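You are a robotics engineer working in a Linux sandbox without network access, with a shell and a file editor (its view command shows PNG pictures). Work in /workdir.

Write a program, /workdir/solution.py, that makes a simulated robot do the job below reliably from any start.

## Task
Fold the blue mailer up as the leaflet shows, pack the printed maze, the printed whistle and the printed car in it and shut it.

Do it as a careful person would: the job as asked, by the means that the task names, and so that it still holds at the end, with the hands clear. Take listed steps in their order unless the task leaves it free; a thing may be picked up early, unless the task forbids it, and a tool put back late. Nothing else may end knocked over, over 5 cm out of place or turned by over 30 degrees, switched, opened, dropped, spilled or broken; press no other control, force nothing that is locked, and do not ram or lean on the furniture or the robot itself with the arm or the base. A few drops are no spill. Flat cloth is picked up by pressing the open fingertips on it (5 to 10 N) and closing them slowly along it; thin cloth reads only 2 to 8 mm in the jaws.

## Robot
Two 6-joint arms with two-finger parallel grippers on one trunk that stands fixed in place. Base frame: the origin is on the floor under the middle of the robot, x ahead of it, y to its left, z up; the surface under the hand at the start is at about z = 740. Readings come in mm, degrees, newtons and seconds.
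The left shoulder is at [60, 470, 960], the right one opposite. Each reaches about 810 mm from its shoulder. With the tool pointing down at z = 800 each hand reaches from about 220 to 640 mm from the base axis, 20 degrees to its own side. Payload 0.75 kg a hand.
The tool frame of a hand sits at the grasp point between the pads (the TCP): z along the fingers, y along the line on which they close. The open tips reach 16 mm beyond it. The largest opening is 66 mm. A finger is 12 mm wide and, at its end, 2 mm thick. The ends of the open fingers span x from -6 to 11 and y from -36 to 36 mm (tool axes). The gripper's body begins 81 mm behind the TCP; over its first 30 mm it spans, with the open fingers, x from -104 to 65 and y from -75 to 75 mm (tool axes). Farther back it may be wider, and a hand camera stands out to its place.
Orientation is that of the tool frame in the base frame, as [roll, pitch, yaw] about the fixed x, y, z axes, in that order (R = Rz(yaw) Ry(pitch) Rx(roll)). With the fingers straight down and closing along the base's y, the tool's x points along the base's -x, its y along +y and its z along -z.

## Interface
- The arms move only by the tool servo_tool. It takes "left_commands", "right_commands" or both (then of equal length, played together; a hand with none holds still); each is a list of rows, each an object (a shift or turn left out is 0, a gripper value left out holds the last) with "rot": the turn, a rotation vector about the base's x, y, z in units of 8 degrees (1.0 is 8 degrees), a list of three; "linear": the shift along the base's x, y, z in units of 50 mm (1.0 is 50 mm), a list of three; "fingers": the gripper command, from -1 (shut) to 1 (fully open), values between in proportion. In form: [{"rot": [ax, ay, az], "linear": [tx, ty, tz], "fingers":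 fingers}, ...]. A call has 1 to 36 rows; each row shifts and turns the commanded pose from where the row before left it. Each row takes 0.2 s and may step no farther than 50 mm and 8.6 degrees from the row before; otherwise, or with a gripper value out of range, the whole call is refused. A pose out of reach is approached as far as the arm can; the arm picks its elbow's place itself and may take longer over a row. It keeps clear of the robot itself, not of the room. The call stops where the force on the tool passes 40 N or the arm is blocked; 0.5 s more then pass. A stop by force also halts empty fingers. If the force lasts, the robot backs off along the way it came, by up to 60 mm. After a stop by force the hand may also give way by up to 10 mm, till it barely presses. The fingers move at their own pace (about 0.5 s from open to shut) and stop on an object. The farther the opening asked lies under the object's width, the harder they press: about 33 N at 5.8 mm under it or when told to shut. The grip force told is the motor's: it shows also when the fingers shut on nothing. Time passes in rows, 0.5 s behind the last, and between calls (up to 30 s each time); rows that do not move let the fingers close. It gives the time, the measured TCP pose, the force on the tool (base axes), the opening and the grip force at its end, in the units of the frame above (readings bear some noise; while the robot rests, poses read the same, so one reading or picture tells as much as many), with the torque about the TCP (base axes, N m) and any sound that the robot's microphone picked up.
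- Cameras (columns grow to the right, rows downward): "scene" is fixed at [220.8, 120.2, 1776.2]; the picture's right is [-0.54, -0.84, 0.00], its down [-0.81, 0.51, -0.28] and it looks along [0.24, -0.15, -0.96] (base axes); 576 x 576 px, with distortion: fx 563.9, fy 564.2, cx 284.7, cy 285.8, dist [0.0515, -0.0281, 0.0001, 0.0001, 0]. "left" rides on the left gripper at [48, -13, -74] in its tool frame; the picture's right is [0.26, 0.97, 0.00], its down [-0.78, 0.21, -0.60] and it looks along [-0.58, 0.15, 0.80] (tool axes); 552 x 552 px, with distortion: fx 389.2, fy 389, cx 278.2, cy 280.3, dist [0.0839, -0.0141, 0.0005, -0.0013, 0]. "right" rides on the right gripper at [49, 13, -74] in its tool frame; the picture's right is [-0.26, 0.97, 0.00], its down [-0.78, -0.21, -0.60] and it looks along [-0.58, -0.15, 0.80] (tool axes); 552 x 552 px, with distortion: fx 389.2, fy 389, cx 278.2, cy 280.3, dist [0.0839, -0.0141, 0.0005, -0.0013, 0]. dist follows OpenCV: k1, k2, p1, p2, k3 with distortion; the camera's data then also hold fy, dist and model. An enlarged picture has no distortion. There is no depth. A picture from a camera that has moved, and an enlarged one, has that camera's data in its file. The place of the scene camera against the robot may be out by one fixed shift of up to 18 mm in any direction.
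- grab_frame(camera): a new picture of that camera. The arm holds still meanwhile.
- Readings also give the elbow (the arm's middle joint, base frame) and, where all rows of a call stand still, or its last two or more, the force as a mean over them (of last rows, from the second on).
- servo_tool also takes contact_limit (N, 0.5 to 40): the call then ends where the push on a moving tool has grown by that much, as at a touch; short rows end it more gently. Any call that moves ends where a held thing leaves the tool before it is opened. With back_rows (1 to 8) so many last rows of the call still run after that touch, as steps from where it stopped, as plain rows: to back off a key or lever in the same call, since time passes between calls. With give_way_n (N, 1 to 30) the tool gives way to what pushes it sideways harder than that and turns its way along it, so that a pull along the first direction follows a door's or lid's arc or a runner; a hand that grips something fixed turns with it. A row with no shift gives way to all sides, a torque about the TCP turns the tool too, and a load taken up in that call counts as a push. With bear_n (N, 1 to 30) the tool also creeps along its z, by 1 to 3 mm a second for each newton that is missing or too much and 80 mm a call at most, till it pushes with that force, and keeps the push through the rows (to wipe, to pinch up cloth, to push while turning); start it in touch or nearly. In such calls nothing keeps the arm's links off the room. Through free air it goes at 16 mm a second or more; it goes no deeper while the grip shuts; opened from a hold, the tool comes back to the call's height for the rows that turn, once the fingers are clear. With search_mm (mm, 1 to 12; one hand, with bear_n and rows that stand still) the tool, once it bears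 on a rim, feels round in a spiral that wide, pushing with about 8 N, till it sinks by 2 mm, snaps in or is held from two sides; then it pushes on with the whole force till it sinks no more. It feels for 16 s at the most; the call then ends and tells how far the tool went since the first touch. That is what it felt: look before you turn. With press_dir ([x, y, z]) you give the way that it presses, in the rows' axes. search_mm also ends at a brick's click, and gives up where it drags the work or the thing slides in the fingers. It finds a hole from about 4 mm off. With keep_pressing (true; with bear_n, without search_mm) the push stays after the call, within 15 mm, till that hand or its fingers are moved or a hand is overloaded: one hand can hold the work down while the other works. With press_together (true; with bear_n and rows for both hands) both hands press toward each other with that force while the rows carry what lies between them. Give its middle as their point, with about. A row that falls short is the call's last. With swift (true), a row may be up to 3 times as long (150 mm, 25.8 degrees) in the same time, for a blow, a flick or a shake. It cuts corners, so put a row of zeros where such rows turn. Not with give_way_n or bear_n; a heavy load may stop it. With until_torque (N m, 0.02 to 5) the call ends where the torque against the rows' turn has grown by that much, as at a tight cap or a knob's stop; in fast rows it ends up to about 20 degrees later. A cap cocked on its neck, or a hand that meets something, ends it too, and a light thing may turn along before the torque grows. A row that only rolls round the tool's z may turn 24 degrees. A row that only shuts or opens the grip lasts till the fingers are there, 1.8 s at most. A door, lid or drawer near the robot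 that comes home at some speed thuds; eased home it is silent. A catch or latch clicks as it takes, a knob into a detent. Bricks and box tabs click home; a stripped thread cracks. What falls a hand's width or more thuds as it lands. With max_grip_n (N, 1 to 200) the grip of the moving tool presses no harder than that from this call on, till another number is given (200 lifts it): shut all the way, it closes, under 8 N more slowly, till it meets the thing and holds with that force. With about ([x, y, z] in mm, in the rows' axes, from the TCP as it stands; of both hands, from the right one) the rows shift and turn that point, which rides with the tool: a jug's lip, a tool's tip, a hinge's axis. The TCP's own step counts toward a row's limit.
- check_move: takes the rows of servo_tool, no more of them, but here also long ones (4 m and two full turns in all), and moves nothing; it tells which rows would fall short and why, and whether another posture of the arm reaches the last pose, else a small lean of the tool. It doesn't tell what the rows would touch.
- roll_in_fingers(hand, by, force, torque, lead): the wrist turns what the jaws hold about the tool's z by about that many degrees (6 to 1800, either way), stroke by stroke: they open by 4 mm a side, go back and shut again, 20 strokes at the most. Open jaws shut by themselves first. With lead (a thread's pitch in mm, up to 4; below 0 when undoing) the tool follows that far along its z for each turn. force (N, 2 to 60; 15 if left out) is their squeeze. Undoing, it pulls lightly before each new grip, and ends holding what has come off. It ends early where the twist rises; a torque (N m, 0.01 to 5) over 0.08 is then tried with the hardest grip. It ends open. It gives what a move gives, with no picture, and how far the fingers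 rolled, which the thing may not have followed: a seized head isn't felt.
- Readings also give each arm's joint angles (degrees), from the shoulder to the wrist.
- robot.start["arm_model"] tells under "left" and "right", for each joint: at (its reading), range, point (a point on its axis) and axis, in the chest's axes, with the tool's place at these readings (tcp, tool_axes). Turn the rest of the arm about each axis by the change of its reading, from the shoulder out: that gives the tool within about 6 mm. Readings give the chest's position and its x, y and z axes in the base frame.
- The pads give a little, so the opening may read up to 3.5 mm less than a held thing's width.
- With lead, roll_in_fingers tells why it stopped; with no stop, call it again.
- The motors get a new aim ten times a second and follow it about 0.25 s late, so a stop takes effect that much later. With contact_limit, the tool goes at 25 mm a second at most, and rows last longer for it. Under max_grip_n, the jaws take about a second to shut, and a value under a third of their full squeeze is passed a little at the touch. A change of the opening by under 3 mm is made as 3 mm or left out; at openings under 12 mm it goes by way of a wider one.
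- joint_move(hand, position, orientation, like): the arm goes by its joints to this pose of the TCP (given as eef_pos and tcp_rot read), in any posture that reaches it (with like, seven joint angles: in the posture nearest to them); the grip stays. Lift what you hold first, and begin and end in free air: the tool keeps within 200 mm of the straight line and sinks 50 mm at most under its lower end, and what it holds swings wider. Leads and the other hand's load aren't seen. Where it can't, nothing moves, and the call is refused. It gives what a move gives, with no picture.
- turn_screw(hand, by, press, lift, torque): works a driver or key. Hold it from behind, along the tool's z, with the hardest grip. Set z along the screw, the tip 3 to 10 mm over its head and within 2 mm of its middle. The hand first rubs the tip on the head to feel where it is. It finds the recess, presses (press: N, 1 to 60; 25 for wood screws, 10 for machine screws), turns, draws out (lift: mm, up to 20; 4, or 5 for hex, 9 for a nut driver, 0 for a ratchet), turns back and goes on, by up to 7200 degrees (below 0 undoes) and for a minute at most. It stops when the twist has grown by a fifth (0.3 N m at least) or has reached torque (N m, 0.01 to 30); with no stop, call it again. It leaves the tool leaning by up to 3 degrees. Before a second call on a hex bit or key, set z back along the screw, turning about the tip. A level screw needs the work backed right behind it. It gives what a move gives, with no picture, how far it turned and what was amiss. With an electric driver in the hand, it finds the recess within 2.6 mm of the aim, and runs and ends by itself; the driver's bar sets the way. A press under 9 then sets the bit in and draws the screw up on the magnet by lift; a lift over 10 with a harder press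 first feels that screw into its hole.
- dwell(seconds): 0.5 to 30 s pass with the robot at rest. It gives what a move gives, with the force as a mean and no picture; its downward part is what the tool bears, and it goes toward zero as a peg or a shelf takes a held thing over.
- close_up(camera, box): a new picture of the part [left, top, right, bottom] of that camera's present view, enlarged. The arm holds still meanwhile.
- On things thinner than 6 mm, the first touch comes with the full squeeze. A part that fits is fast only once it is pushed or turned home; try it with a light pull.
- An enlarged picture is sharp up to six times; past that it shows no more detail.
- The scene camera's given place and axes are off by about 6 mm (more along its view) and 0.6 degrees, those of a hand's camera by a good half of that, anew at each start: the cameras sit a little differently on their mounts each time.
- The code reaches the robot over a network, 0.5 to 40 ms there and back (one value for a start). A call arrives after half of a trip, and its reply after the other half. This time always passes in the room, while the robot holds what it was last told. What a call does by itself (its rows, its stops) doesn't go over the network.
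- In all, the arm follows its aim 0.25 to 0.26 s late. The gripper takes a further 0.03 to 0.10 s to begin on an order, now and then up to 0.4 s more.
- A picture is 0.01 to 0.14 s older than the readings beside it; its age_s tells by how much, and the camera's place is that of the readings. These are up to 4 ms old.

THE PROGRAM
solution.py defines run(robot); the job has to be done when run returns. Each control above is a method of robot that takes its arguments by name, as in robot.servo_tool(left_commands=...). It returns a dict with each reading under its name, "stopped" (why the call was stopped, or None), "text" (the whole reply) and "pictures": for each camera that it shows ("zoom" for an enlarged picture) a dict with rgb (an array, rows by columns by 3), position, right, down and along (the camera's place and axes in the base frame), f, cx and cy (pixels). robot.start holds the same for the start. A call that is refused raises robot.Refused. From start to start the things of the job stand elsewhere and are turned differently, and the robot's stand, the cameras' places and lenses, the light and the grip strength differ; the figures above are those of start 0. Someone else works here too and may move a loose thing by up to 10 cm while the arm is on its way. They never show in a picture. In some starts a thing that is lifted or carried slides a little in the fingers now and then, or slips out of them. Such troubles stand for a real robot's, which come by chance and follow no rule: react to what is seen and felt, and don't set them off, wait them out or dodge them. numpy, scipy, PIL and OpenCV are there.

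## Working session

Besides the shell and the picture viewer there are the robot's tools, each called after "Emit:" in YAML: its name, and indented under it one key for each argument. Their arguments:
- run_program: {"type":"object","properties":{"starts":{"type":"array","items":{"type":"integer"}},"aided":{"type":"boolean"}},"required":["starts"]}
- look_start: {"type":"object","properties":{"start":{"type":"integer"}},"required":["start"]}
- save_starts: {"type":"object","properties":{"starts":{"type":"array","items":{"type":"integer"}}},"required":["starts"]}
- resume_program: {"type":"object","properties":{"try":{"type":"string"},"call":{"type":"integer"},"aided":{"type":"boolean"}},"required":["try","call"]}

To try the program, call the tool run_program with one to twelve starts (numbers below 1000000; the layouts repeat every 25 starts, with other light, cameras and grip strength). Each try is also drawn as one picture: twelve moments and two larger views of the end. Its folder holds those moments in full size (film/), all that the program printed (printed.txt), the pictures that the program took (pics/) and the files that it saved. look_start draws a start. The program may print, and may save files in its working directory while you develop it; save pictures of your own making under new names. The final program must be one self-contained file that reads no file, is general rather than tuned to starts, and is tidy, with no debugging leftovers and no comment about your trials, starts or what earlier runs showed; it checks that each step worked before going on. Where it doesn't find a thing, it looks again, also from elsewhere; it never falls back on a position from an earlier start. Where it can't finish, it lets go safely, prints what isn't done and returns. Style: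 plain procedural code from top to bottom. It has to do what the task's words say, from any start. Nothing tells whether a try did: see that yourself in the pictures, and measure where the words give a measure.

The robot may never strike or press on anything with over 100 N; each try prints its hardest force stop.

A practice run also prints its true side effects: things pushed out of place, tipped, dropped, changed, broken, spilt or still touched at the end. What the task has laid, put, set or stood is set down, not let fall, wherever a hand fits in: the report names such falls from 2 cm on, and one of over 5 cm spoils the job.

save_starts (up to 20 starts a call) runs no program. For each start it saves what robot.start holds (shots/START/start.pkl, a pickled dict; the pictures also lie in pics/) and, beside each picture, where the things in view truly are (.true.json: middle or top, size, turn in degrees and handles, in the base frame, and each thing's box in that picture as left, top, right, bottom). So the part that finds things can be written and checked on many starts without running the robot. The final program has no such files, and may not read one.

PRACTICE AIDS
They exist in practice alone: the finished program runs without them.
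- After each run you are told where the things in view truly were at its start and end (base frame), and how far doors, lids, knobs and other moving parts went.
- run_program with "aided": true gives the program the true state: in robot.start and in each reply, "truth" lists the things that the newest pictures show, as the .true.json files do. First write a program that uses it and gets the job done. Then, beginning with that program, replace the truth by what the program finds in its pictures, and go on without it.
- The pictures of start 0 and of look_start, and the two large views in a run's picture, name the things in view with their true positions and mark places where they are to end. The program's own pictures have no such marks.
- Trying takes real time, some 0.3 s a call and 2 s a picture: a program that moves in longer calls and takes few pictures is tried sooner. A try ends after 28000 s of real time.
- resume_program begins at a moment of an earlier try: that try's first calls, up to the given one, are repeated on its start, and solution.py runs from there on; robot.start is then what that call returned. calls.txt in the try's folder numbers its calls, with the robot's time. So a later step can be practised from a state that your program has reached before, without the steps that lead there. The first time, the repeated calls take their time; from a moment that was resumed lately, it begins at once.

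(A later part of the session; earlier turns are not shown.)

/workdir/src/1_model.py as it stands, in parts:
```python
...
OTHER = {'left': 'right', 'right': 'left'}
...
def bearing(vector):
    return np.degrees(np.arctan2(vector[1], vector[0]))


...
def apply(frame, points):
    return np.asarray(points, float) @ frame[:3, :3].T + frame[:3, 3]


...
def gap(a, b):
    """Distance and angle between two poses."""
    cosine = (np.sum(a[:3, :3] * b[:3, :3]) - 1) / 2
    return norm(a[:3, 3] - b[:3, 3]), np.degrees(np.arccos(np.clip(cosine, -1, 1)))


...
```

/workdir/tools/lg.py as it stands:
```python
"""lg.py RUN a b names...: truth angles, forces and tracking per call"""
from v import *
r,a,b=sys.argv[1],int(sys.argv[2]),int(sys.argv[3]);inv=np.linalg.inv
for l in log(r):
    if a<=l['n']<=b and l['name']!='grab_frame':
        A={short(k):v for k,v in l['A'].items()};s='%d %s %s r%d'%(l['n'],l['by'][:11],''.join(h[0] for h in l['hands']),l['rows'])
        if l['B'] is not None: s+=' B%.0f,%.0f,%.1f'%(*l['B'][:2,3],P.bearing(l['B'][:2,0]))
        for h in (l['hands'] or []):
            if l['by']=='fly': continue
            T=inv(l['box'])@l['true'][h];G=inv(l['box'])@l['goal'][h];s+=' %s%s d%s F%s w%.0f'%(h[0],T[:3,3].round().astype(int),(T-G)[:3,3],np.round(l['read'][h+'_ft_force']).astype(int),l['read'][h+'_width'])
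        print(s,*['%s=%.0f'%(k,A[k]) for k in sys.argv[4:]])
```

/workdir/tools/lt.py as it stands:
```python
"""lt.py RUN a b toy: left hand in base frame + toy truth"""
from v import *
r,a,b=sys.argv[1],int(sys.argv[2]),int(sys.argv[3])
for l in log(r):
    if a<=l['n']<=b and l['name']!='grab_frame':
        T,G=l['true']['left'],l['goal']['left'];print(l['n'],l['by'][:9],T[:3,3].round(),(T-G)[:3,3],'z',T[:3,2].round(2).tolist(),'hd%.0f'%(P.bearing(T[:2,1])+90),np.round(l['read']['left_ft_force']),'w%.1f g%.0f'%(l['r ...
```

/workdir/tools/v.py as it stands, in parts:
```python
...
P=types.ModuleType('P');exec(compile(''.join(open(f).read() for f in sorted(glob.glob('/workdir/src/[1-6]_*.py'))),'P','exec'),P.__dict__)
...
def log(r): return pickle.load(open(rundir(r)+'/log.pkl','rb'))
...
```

```bash
cd /workdir && cat > tools/pry.py <<'E'
"""pry.py RUNS: one line per pry"""
from v import *
inv=np.linalg.inv
for d in sorted(sum((glob.glob('/workdir/runs/%s*'%a) for a in sys.argv[2:]),[])):
    L=pickle.load(open(d+'/log.pkl','rb'));by={l['n']:l for l in L}
    starts=[(int(x.split()[0]),x.split()[1:]) for x in open(d+'/out.txt') if len(x.split())>1 and x.split()[1]==sys.argv[1]]
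    for n,w in starts:
        seq=[l for l in L if l['n']>n and l['by']=='pry'][:8];k=[i for i,l in enumerate(seq) if len(l['hands'])==2][0]
        a,b,c=seq[k-1],seq[k],seq[k+1];h=a['hands'][0];g=P.OTHER[h]
        name={'pry_front':'front','pry_wing':'right wing','pry_side':h+' inner','pry_ear':'right front ear'}[sys.argv[1]]
        T=lambda l,h:(inv(l['box'])@l['true'][h])[:3,3];G=lambda l,h:(inv(l['box'])@l['goal'][h])[:3,3];dB=lambda l:np.r_[(inv(a['B'])@l['B'])[:2,3],P.bearing((inv(a['B'])@l['B'])[:2,0])]
        F=lambda l,h:np.round(l['read'][h+'_ft_force']).astype(int)
        print(d[-7:],n,h[0],'touch',T(a,h),'F',F(a,h),F(b,h),'hold',F(b,g),'dB',dB(b),dB(c),'top d',T(c,h)-G(c,h),'Fh',F(c,g),'%.0f %.0f'%(c['A'][name],by[min(c['n']+4,max(by))]['A'][name]))
E
python3 tools/pry.py pry_front 076 077; python3 tools/pry.py pry_wing 076 077
```

```text
_start0 188 r touch [-95.  -40.5   5.8] F [-13 -10  16] [-9 -1 10] hold [ 7 -4 25] dB [-0.1  0.2  0. ] [0.3 0.2 0.3] top d [10.7 -6.3 -0.4] Fh [ 7 -2 24] 9 9
_start0 214 r touch [-96.7 -40.4   5.8] F [-14 -10  13] [-7 -3  8] hold [10 -7 25] dB [ 0. -0. -0.] [-0.2  0.   0. ] top d [ 5.5 -5.4 -4.1] Fh [10 -6 26] 46 24
_start1 220 r touch [-92.5 -40.4   4.2] F [-10  -8   9] [-17  -8   7] hold [10 -7 24] dB [0.1 0.  0.1] [1.8 0.8 1.2] top d [-0.2 -1.7 -2.1] Fh [ 8 -6 26] 40 20
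_start2 186 r touch [-92.9 -40.9   4.9] F [-8 -6  5] [-14  -6   6] hold [ 7 -4 27] dB [ 0.  0. -0.] [1.9 0.9 1.3] top d [ 1.2 -2.4 -1.3] Fh [ 8 -6 27] 41 20
_start4 191 r touch [-94.7 -38.5   5.8] F [-11  -9  12] [-8  0  6] hold [ 8 -7 23] dB [-0.1  0.2  0.1] [0.5 1.1 0.9] top d [ 9.1 -4.8 -1.4] Fh [ 9 -7 24] 1 1
_start4 217 r touch [-95.2 -38.7   5.8] F [-11  -9   8] [-6 -2  9] hold [ 3  2 25] dB [-0.1 -0.  -0. ] [0.1 0.2 0.2] top d [ 3.3 -0.2 -2.2] Fh [ 5  1 25] 43 22
start10 186 r touch [-98.4 -42.    5. ] F [-11 -11  12] [-13  -4  16] hold [ 8 -6 25] dB [-0.3  0.3 -0. ] [-0.3  0.3 -0. ] top d [ 7.  -6.3 -0.5] Fh [ 7 -3 28] 0 0
start10 212 r touch [-99.1 -41.3   4.7] F [-14 -13  13] [-15  -6  18] hold [ 4  0 29] dB [0. 0. 0.] [0.3 0.1 0.2] top d [ 7.4 -6.2 -1.5] Fh [ 5  0 27] 2 2
start10 226 r touch [-99.9 -41.1   4.9] F [-13 -12  14] [-14  -6  16] hold [ 3  2 27] dB [-0.  0. -0.] [ 0.1 -0.1  0.1] top d [ 0.4 -3.4 -4.4] Fh [ 4  2 28] 41 21
start11 186 r touch [-92.1 -39.9   5.1] F [-8 -8  4] [-15  -3  13] hold [ 9 -8 26] dB [0.1 0.2 0.1] [3.  2.9 2.4] top d [-13.5  -0.2 -36.8] Fh [ 0 -2  0] -0 -0
start11 215 r touch [-94.9 -40.4   5. ] F [-12  -9  13] [-12  -1  12] hold [11 -9 22] dB [0.  0.1 0. ] [0.6 0.7 0.4] top d [-15.   -0.7 -42.8] Fh [-2  2  3] 2 0
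start11 243 r touch [-95.  -39.8   5.2] F [-11  -8  10] [-10  -1   8] hold [ 6 -2 24] dB [ 0.  0. -0.] [0.3 0.4 0.5] top d [ 8.8 -7.1 -1.9] Fh [ 6 -2 27] 0 0
start11 268 r touch [-93.8 -38.6   5. ] F [-12  -9  12] [-11   1  13] hold [ 9 -6 27] dB [-0.  0.  0.] [1.8 0.5 1.2] top d [ 8.8 -5.4 -1.9] Fh [ 6 -2 29] 0 0
start11 301 r touch [-94.4 -39.5   5.2] F [-12  -9  13] [-15  -6   9] hold [ 3  0 26] dB [-0.1  0.2 -0. ] [0.9 0.3 0.7] top d [-15.3  -0.5 -44.6] Fh [0 1 3] 1 1
start11 329 r touch [-94.9 -39.8   5.2] F [-9 -8  5] [-9 -2  7] hold [ 12 -12  26] dB [0.1 0.  0.1] [1.2 0.3 0.6] top d [-14.   -0.7 -39.4] Fh [ 1 -1  2] 6 2
start11 357 r touch [-93.5 -40.3   5.1] F [-10  -7   8] [-11  -2   8] hold [ 4 -1 25] dB [-0.1  0.   0.2] [0.9 0.5 0.9] top d [ 0.8 -2.  -3.9] Fh [ 5 -1 26] 41 21
start12 203 r touch [-98.  -40.3   5.9] F [-16 -12  15] [-15  -3  20] hold [ 11 -10  25] dB [-0.2  0.2  0.1] [0.5 1.1 0.6] top d [ 9.3 -5.7 -0.3] Fh [ 9 -9 25] 6 6
start12 229 r touch [-99.6 -41.4   5.4] F [-18 -15  20] [-19  -8  21] hold [ 9 -6 28] dB [ 0.  0. -0.] [-0.   0.1  0.2] top d [ 5.1 -3.9 -3.3] Fh [ 5 -2 27] 47 25
_start5 174 r touch [-94.3 -41.1   5.2] F [-8 -8  8] [-7  0  5] hold [ 12 -13  25] dB [0. 0. 0.] [0.4 0.1 0.5] top d [ 9.7 -7.9 -0.3] Fh [ 11 -10  27] 4 4
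_start5 200 r touch [-95.7 -41.1   5.2] F [-13 -11  13] [-7  0  7] hold [11 -9 27] dB [0. 0. 0.] [ 0.  0. -0.] top d [ 4.3 -5.6 -2.6] Fh [12 -7 27] 45 24
_start6 205 r touch [-93.2 -41.7   6.2] F [-10  -7  12] [-13  -1   9] hold [ 13 -12  24] dB [0.  0.1 0. ] [2.1 0.8 1.4] top d [11.5 -7.2 -1.4] Fh [11 -5 28] 8 8
_start7 203 r touch [-93.1 -40.6   4.8] F [-10  -8   9] [-11  -4  13] hold [ 5 -2 25] dB [ 0.   0.1 -0. ] [0.9 0.2 0.6] top d [ 0.7 -1.5 -2. ] Fh [ 6 -2 25] 40 20
_start8 203 r touch [-98.7 -41.5   5.6] F [-19 -15  20] [-13  -3  16] hold [ 5 -1 25] dB [-0.2  0.2  0. ] [0.8 0.8 0.7] top d [ 0.5 -3.  -3.4] Fh [ 8 -1 24] 40 20
_start9 171 r touch [-96.8 -38.6   4.7] F [-16 -12  16] [-15  -5  18] hold [ 12 -10  27] dB [-0.2  0.1  0.1] [0.4 0.3 0.4] top d [ 0.2  0.  -4.3] Fh [ 12 -10  27] 40 20
_start0 102 r touch [ 195.3 -110.4    4.4] F [-12 -11  12] [ 2 -8 10] hold [ 5  2 25] dB [ 0. -0.  0.] [-0.  0.  0.] top d [-2.   7.6  4.2] Fh [ 2  4 25] 50 27
_start1 134 r touch [ 194.9 -108.2    2.5] F [-11  -9   9] [  0 -12   8] hold [ 1  4 23] dB [0. 0. 0.] [-0.1 -0.   0.1] top d [-1.   4.7  3.4] Fh [ 1  3 22] 48 28
_start2 100 r touch [ 195.8 -110.5    5.4] F [-12  -9   9] [ 0 -7  5] hold [ 7  0 25] dB [ 0. -0.  0.] [ 0. -0.  0.] top d [-2.6  5.4  0.3] Fh [ 7  0 25] 44 24
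_start4 104 r touch [ 194.9 -108.6    3.8] F [-11  -8   7] [ -3 -12   8] hold [10 -6 20] dB [ 0.  0. -0.] [ 0.5 -0.5  0.2] top d [0.2 3.9 2.8] Fh [ 7 -2 20] 48 27
start10 100 r touch [ 193.  -112.1    5.3] F [-12 -11  12] [ -4 -13  14] hold [ 6 -2 20] dB [0. 0. 0.] [ 0.1 -0.1  0.2] top d [-3.8  7.2  0.8] Fh [ 0  4 22] 46 26
start11 100 r touch [ 195.7 -110.     3.8] F [-11  -9   8] [ 1 -9  9] hold [-3  7 21] dB [ 0.  0. -0.] [ 0.  0. -0.] top d [-1.5  5.8  1.2] Fh [-3  8 23] 45 25
start12 117 r touch [ 195.  -109.7    6.2] F [-12  -9   8] [-2 -9 12] hold [-6  9 23] dB [0. 0. 0.] [-0.   0.1  0. ] top d [-3.1  8.7  2.3] Fh [-4  9 23] 49 27
_start5 87 r touch [ 195.  -109.6    4.3] F [-12  -9   8] [ -5 -11   6] hold [ 8 -2 23] dB [ 0. -0.  0.] [ 0.1 -0.3  0.1] top d [-2.2  6.5  1.8] Fh [ 7 -2 24] 47 26
_start6 119 r touch [ 197.1 -109.8    7. ] F [-10 -10  10] [-2 -9  7] hold [ 8 -1 26] dB [ 0. -0.  0.] [-0.  0.  0.] top d [-0.6  6.   1.6] Fh [ 6 -1 26] 47 25
_start7 117 r touch [ 195.2 -108.1    5.6] F [-9 -8  4] [ -3 -13   7] hold [10 -4 21] dB [ 0.  0. -0.] [ 0.3 -0.   0.1] top d [-1.   6.9  4.6] Fh [ 9 -4 21] 50 28
_start8 117 r touch [ 194.2 -110.4    5.9] F [-13 -10   9] [ -1 -10  10] hold [ 2  3 25] dB [0. 0. 0.] [ 0.1 -0.7  0.1] top d [-1.6  6.2  2.9] Fh [ 2  3 26] 50 28
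_start9 85 r touch [ 196.2 -108.5    2.6] F [-13 -10   8] [  3 -10  12] hold [ 1  4 24] dB [-0.  0. -0.] [ 0.4 -0.5  0.2] top d [2.  5.1 5. ] Fh [ 0  6 26] 51 29
```

```bash
cd /workdir && cat > tools/jumps.py <<'E'
"""jumps.py RUNS: things that moved while no hand handled them; toy sliding in the fingers"""
from v import *
for d in sorted(sum((glob.glob('/workdir/runs/%s*'%a) for a in sys.argv[1:]),[])):
    L=pickle.load(open(d+'/log.pkl','rb'));last={};out=[]
    for a,l in zip(L,L[1:]):
        if a['B'] is not None and P.gap(a['B'],l['B'])[0]>7 and l['by'] not in('drag','pull'): out.append('%d %s box %s'%(l['n'],l['by'],(l['B']-a['B'])[:2,3]))
        for k,(c,yaw,t) in l['toys'].items():
            if k in a['toys']:
                dd=np.array(c)-a['toys'][k][0];held=l['read']['left_gripper_force']>5 and a['read']['left_gripper_force']>5 and l['read']['left_width']>10
                if held and np.linalg.norm(l['true']['left'][:3,3]-c)<50:
                    r=[P.apply(np.linalg.inv(x['true']['left']),x['toys'][k][0]) for x in(a,l)]
                    if np.linalg.norm(r[0]-r[1])>4: out.append('%d %s %s slid %s'%(l['n'],l['by'],k,r[1]-r[0]))
                elif np.linalg.norm(dd)>6 and l['by']!='pull': out.append('%d %s %s %s t%s'%(l['n'],l['by'],k,dd,t))
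    print(d[-11:],'; '.join(out))
E
python3 tools/jumps.py 076 077; python3 tools/lt.py 077,9 482 500 whistle
```

```text
/076_start0 54 take whistle [-12.   0.   1.] t1; 57 set_aside whistle slid [9.7 7.7 0.2]; 502 set_down car [  0.   0. -10.] t0; 514 pack whistle slid [-11.9  -7.9  -5.5]; 520 set_down whistle [ 0.  1. -6.] t0; 535 pack car slid [ 15.8   0.9 -75.9]; 537 set_down car slid [ 0.9  0.1 -8.8]
/076_start1 527 set_down car [ 1. -1. -6.] t0; 545 set_down whistle [-1.  1. -7.] t0
/076_start2 54 take whistle [-10.  -3.   1.] t1; 57 set_aside whistle slid [ 0.   4.9 -0.5]; 60 set_down whistle [-4.  0. -5.] t0; 471 set_down car [ 0. -1. -7.] t0; 483 pack whistle slid [-1.7 -5.3 -0.1]; 504 pack car slid [ 14.2   1.3 -77.7]; 506 set_down car slid [ 0.5 -2.  -6.8]; 507 set_down maze [ 0.  0. -7.] t0
/076_start4 44 set_aside whistle slid [-10.9  -0.   -4.8]; 59 set_aside maze slid [-5.8 -2.4  1.5]; 475 pack car slid [-3.8 -0.1 -2.1]; 479 set_down car [ 1.  0. -8.] t0; 509 pack maze slid [ 1.6 -3.9 -0.9]; 512 pack whistle slid [ 16.2   2.9 -77.2]; 514 set_down whistle slid [ 1.6 -0.5 -9.2]
077_start10 491 set_down car [ -1.  -1. -10.] t0
077_start11 
077_start12 57 set_aside whistle slid [-7.4 -7.5 -2.8]; 487 pack car slid [-4.4  0.2 -0. ]; 491 set_down car [ 0. -2. -6.] t0; 523 pack maze slid [-3.7  1.  -1.1]; 524 pack whistle slid [ 15.6  -1.7 -76.1]; 526 set_down whistle slid [ 0.9 -0.5 -8.2]; 606 press_lid box [-8.2 -4.4]; 606 press_lid maze [-7. -4.  0.] t0; 606 press_lid whistle [-8. -1.  0.] t0; 606 press_lid car [-7. -6.  0.] t0
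/077_start5 44 set_aside whistle slid [-2.1  5.6  1.7]
/077_start6 507 set_down car [ 0. -2. -7.] t0
/077_start7 57 set_aside whistle slid [-5.  -3.4  1.9]
/077_start8 57 set_aside whistle slid [ 3.2 -3.9  2.2]; 490 set_down car [ 1.  0. -6.] t0; 523 pack car slid [ 16.6  -1.  -76.6]; 525 set_down car slid [ 1.7 -0.9 -8.5]
/077_start9 57 set_aside whistle slid [-7.   1.7  6. ]; 485 fly whistle [15. 13.  0.] t0; 486 take whistle [43. 34.  0.] t0
483 fly [368. 366. 870.] [-0.7 -1.1 -0.1] z [0.41, -0.01, -0.91] hd9 [ 6. -3. -1.] w65.8 g0 ([360.0, 349.0, 748.0], -176.0, 0)
485 fly [379. 351. 795.] [ 0.3 -1.  -0.2] z [0.32, 0.12, -0.94] hd21 [-4.  3.  2.] w41.9 g0 ([375.0, 362.0, 748.0], -174.0, 0)
486 take [376. 351. 755.] [-3.4 -1.3 -1.8] z [0.31, 0.12, -0.94] hd21 [ 1. -2.  3.] w41.9 g0 ([418.0, 396.0, 748.0], -173.0, 0)
487 take [375. 352. 743.] [-4.1  0.1 -2.1] z [0.31, 0.13, -0.94] hd21 [-3.  2.  4.] w41.9 g0 ([418.0, 396.0, 748.0], -173.0, 0)
488 take [376. 351. 743.] [-2.7 -1.3 -2.1] z [0.31, 0.12, -0.94] hd21 [-2.  0.  3.] w0.0 g26 ([418.0, 396.0, 748.0], -173.0, 0)
489 take [376. 351. 743.] [-2.6 -1.3 -2.1] z [0.31, 0.12, -0.94] hd21 [-3.  0.  3.] w0.0 g26 ([418.0, 396.0, 748.0], -173.0, 0)
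490 take [379. 351. 778.] [ 0.1 -1.5  1.3] z [0.32, 0.12, -0.94] hd21 [ 0.  1. -5.] w0.0 g26 ([418.0, 396.0, 748.0], -173.0, 0)
491 retreat [379. 349. 796.] [ 0.2 -2.6  0.7] z [0.32, 0.12, -0.94] hd21 [-1.  1. -6.] w0.0 g26 ([418.0, 396.0, 748.0], -173.0, 0)
492 fly [360. 340. 931.] [ 0.3 -0.   0.9] z [0.01, -0.0, -1.0] hd180 [-1.  0. -7.] w0.0 g26 ([418.0, 396.0, 748.0], -173.0, 0)
493 fly [367. 369. 870.] [-1.5 -1.7 -0.1] z [0.41, -0.0, -0.91] hd9 [ 7. -4. -1.] w65.8 g0 ([418.0, 396.0, 748.0], -173.0, 0)
495 fly [429. 415. 869.] [-0.9 -0.  -0.8] z [0.4, 0.0, -0.92] hd9 [-6.  0.  2.] w65.8 g0 ([418.0, 396.0, 748.0], -173.0, 0)
497 fly [439. 399. 795.] [-1.6  1.1  0.2] z [0.31, 0.14, -0.94] hd23 [-6.  2.  2.] w41.6 g0 ([418.0, 396.0, 748.0], -173.0, 0)
498 take [438. 397. 755.] [-2.9 -0.6 -2.5] z [0.31, 0.14, -0.94] hd23 [1. 0. 4.] w41.6 g0 ([418.0, 396.0, 748.0], -173.0, 0)
499 take [438. 395. 743.] [-2.2 -2.2 -1.7] z [0.31, 0.13, -0.94] hd23 [-1.  0.  3.] w41.6 g0 ([418.0, 396.0, 748.0], -173.0, 0)
500 take [439. 396. 743.] [-1.7 -1.9 -1.8] z [0.31, 0.13, -0.94] hd23 [-2.  2.  2.] w24.7 g33 ([419.0, 394.0, 749.0], -174.0, 0)
```

```bash
cd /workdir && for d in runs/076_* runs/077_*; do grep -B1 "step 13" $d/out.txt | head -1 | cut -c1-170; done; python3 tools/lg.py 077,12 600 612 lid tuck wingR wingL front| grep -v fly; python3 tools/v.py 077,12 $(grep -B1 "step 13" runs/077_start12/out.txt | awk 'NR==1{print $1}'); grep -h -o "stopped in row 3 (left hand): the force.*" runs/077_start11/out.txt | head -1; cat tools/dry.py
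```

```text
   653 see 0.80 395,-15,-0.2 e2,-1,0.4 lid=97(92) tuck=83(88) outerL=86(90)
   593 see 0.81 394,-16,0.2 e-0,-3,-0.3 lid=95(92) tuck=82(88) outerL=87(90) topL=78(82)
   599 see 0.82 393,-20,-0.6 e1,5,1.6 back=92 lid=96(91) tuck=105(88) earFR=83(90)
   613 see 0.83 396,-17,0.0 e-2,1,0.4 back=90 lid=93 tuck=112(88) outerL=87(90) earBR=82(90) wingR=96
   613 see 0.81 386,-17,0.7 e6,6,0.7 back=91 lid=93(91) tuck=90(88) outerL=86(90)
   629 see 0.79 393,-18,0.5 e1,1,0.2 back=91 lid=94(91) tuck=88 earFR=83(90)
   599 see 0.80 397,-12,0.2 e-3,-0,-0.0 back=91 lid=96(91) tuck=88 outerL=86(90) wingL=96
   610 see 0.86 399,-12,-0.4 e9,3,0.5 back=90 lid=98(91) tuck=81(88) outerL=84(90)
   611 see 0.84 395,-14,0.4 e5,1,0.4 back=90 lid=94(91) tuck=87(88) outerL=85(90) earFR=81(90)
604 close_lid r r3 B388,-19,-0.7 r[ 42   4 203] d[-1.6  1.7  6.3] F[13 14  4] w44 lid=-0 tuck=68 wingR=94 wingL=95 front=90
605 close_lid r r36 B388,-19,-0.8 r[-31   2  83] d[-4.4  0.6 -1. ] F[-3  1  7] w45 lid=71 tuck=108 wingR=94 wingL=95 front=90
606 press_lid r r10 B380,-23,0.1 r[-49  -4  65] d[ 1.1 -2.1 -1.2] F[-5 -8  3] w44 lid=90 tuck=90 wingR=94 wingL=95 front=89
607 press_lid r r2 B380,-23,0.1 r[-48  -4  64] d[ 1.4 -2.5 -2.7] F[-4 -6  5] w44 lid=91 tuck=88 wingR=94 wingL=95 front=89
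608 press_lid  r0 B380,-23,0.1 lid=91 tuck=88 wingR=94 wingL=95 front=89
609 press_lid r r9 B380,-23,0.0 r[-48  -2 141] d[1.3 0.  5. ] F[ 0  0 -6] w44 lid=91 tuck=88 wingR=94 wingL=95 front=89
stopped in row 3 (left hand): the force on the tool passed its limit at 40 N (the readings are from after the stop); the commanded pose is now the measured one ['pry_front', 'pry']
"""dry run of all fold actions on a perfect robot: reachability + clearances for box perturbations"""
from v import *
import copy,traceback,time
from coll import clear
S=P.S;np_=np
class R:
    class Refused(Exception): pass
def reading():
    o=dict(S.reading) if hasattr(S,'reading') else {}
    for h in P.SIDE:
        T=P.back(S.goal[h],16);o[h+'_eef_pos']=T[:3,3];o[h+'_tcp_rot']=P.Rotation.from_matrix(T[:3,:3]).as_euler('xyz',degrees=True);o.setdefault(h+'_width',66);o[h+'_gripper_force']=0;o[h+'_ft_force']=np.zeros(3)
    return o
def call(c,**k):
    S.reading=reading();S.reading['stopped']=None
    for h in P.SIDE:
        for r in k.get(h+'_commands',[]):
            if 'fingers' in r: S.reading[h+'_width']=max(33*(r['fingers']+1),9*('max_grip_n' in k))
    return S.reading
P.call=call;bad={};_play=P.play;CHECK=[True];LOOK=[False];_look=P.look
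def play(ways,jaws=None,pushes=None,**k):
    by=[f.name for f in traceback.extract_stack() if f.name not in('play','go','stay')][-1]
    for h,w in ways.items():
        for T in w:
            if not P.reachable(h,T): bad['UNREACH %s %s q%s'%(by,h[0],P.inverse(h,T).round())]=0;break
    if by!='fly' and CHECK[0]:
        F={short(n):T for n,T in zip(P.NAMES,P.panel_frames(S.box,S.angles))}
        for h,w in ways.items():
            for m in range(len(w)-1,-1,-4):
                g=P.OTHER[h];T=ways[g][min(m,len(ways[g])-1)] if g in ways else S.goal[g]
                for a,b in clear(h,P.inverse(h,w[m]),P.opening(h),P.inverse(g,T),P.opening(g),{}).items():
                    if b<8: bad[h[0]+'.'+a]=min(b,bad.get(h[0]+'.'+a,99))
    return _play(ways,jaws,pushes,**k)
P.play=play
def look(h,r=None):
    if LOOK[0]:
        for T in P.choose_views(h,list(r or {}),300): P.fly(h,T,66)
P.look=look
def reset(snap):
    vars(S).clear();vars(S).update(copy.deepcopy(snap));S.offsets={h:np.zeros(6) for h in P.SIDE};S.goal={h:P.rest_pose(h) for h in P.SIDE};S.command={h:P.back(S.goal[h],16) for h in P.SIDE}
    S.trail={h:[] for h in P.SIDE};S.holder=S.hold=None;S.peaks={};S.push={};S.unsure=set();S.angles=dict.fromkeys(P.NAMES[1:],0.);S.reading=reading()
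def seq():
    F,W,K=P.FLAT_PLACE,P.WORK_PLACE,P.PACKING_PLACE
    return [(F,'pry_wing'),(F,'lift_lid'),(F,'drag',W,[(-10,140),(-10,200)]),(W,'fold_back'),(W,'pry_front'),(W,'lift_front'),(W,'fold_front'),(W,'pull',W),(W,'fold_ear','right','back'),(W,'fold_ear','right','front'),(W,'fold_ear','left','back'),(W,'fold_ear','left','front'),
     (W,'straighten','back'),(W,'straighten','front'),(W,'pry_side','left'),(W,'lift_side','left'),(W,'roll_side','left'),(W,'latch_side','left',True),(W,'flatten_wing','right'),(W,'pry_side','right'),(W,'lift_side','right'),(W,'roll_side','right'),(W,'latch_side','right',True),
     (W,'pull',K),(K,'pull',K),(K,'fold_tuck'),(K,'fold_wing','right'),(K,'fold_wing','left'),(K,'close_lid')]
def dry(snap,d,only=None):
    reset(snap)
    for place,name,*a in seq():
        S.box=place@P.flat_pose(*d,0);bad.clear()
        if S.holder and name!='close_lid': S.holder=S.hold=None;S.goal={h:P.rest_pose(h) for h in P.SIDE}
        try: getattr(P,name)(*a)
        except P.Setback as e:
            bad['SETBACK %s in %s'%(e,[f.name for f in traceback.extract_tb(e.__traceback__)][1:-1])]=0;S.holder=None;S.goal={h:P.rest_pose(h) for h in P.SIDE}
        if bad and (not only or name in only): print(d,name,*[x for x in a if isinstance(x,str)],' '.join('%s=%.0f'%kv for kv in bad.items()))
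if __name__=='__main__':
    snap=pickle.load(open(rundir(sys.argv[1])+'/snaps.pkl','rb'));snap=snap[max(k for k in snap if isinstance(k,int))][1]
    for d in eval(sys.argv[2]): dry(snap,d,sys.argv[3:])
```

View /workdir/view/a.png

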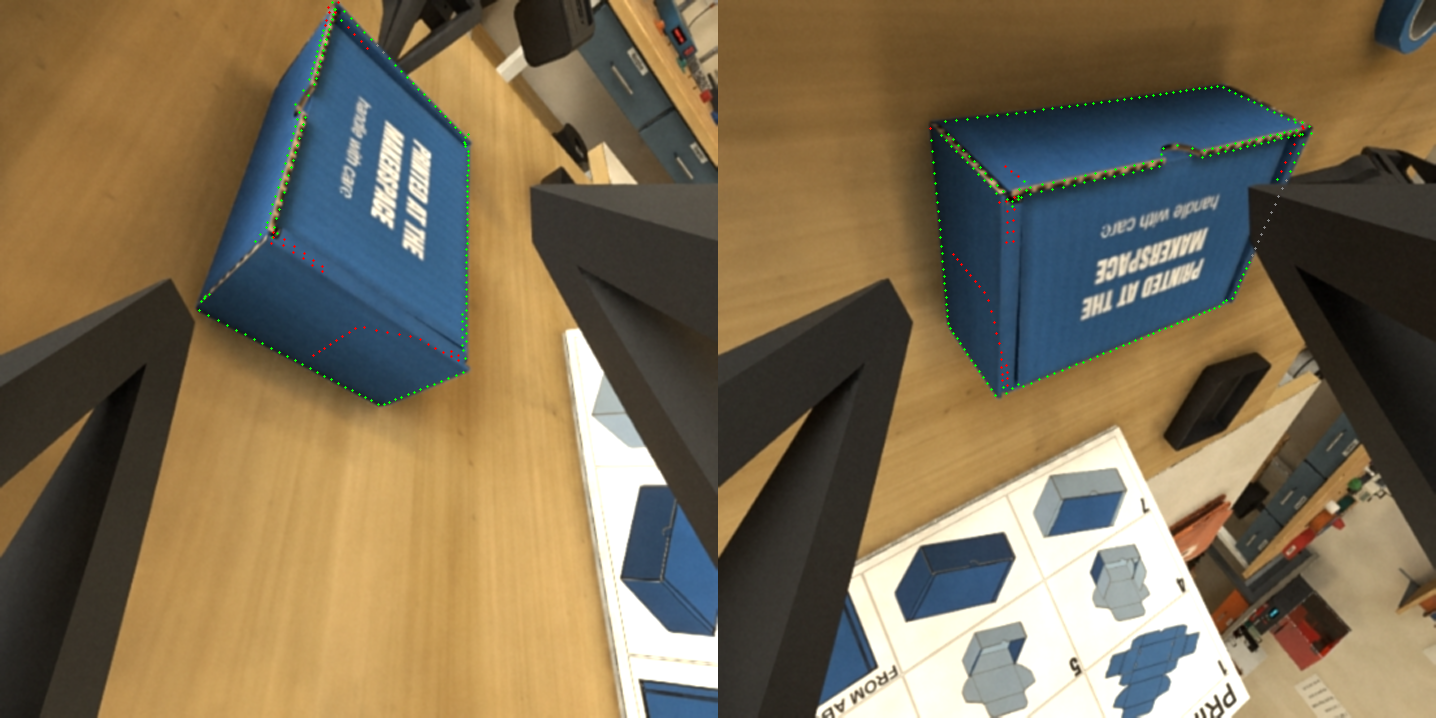

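```bash
cd /workdir && ls && wc -l src/*.py
```

```text
__pycache__
arm.py
b.sh
cal_3.pkl
cal_6.pkl
cal_zero.pkl
coll.py
dev.py
exp
head.py
kin.py
lib0.py
mk.sh
model.py
o.sh
pics
res.sh
runs
shots
solution.py
src
start0
tools
view
  226 src/1_model.py
  318 src/2_motion.py
  386 src/3_vision.py
  476 src/4_fold.py
  194 src/5_toys.py
  172 src/6_main.py
   88 src/harness.py
 1860 total
```

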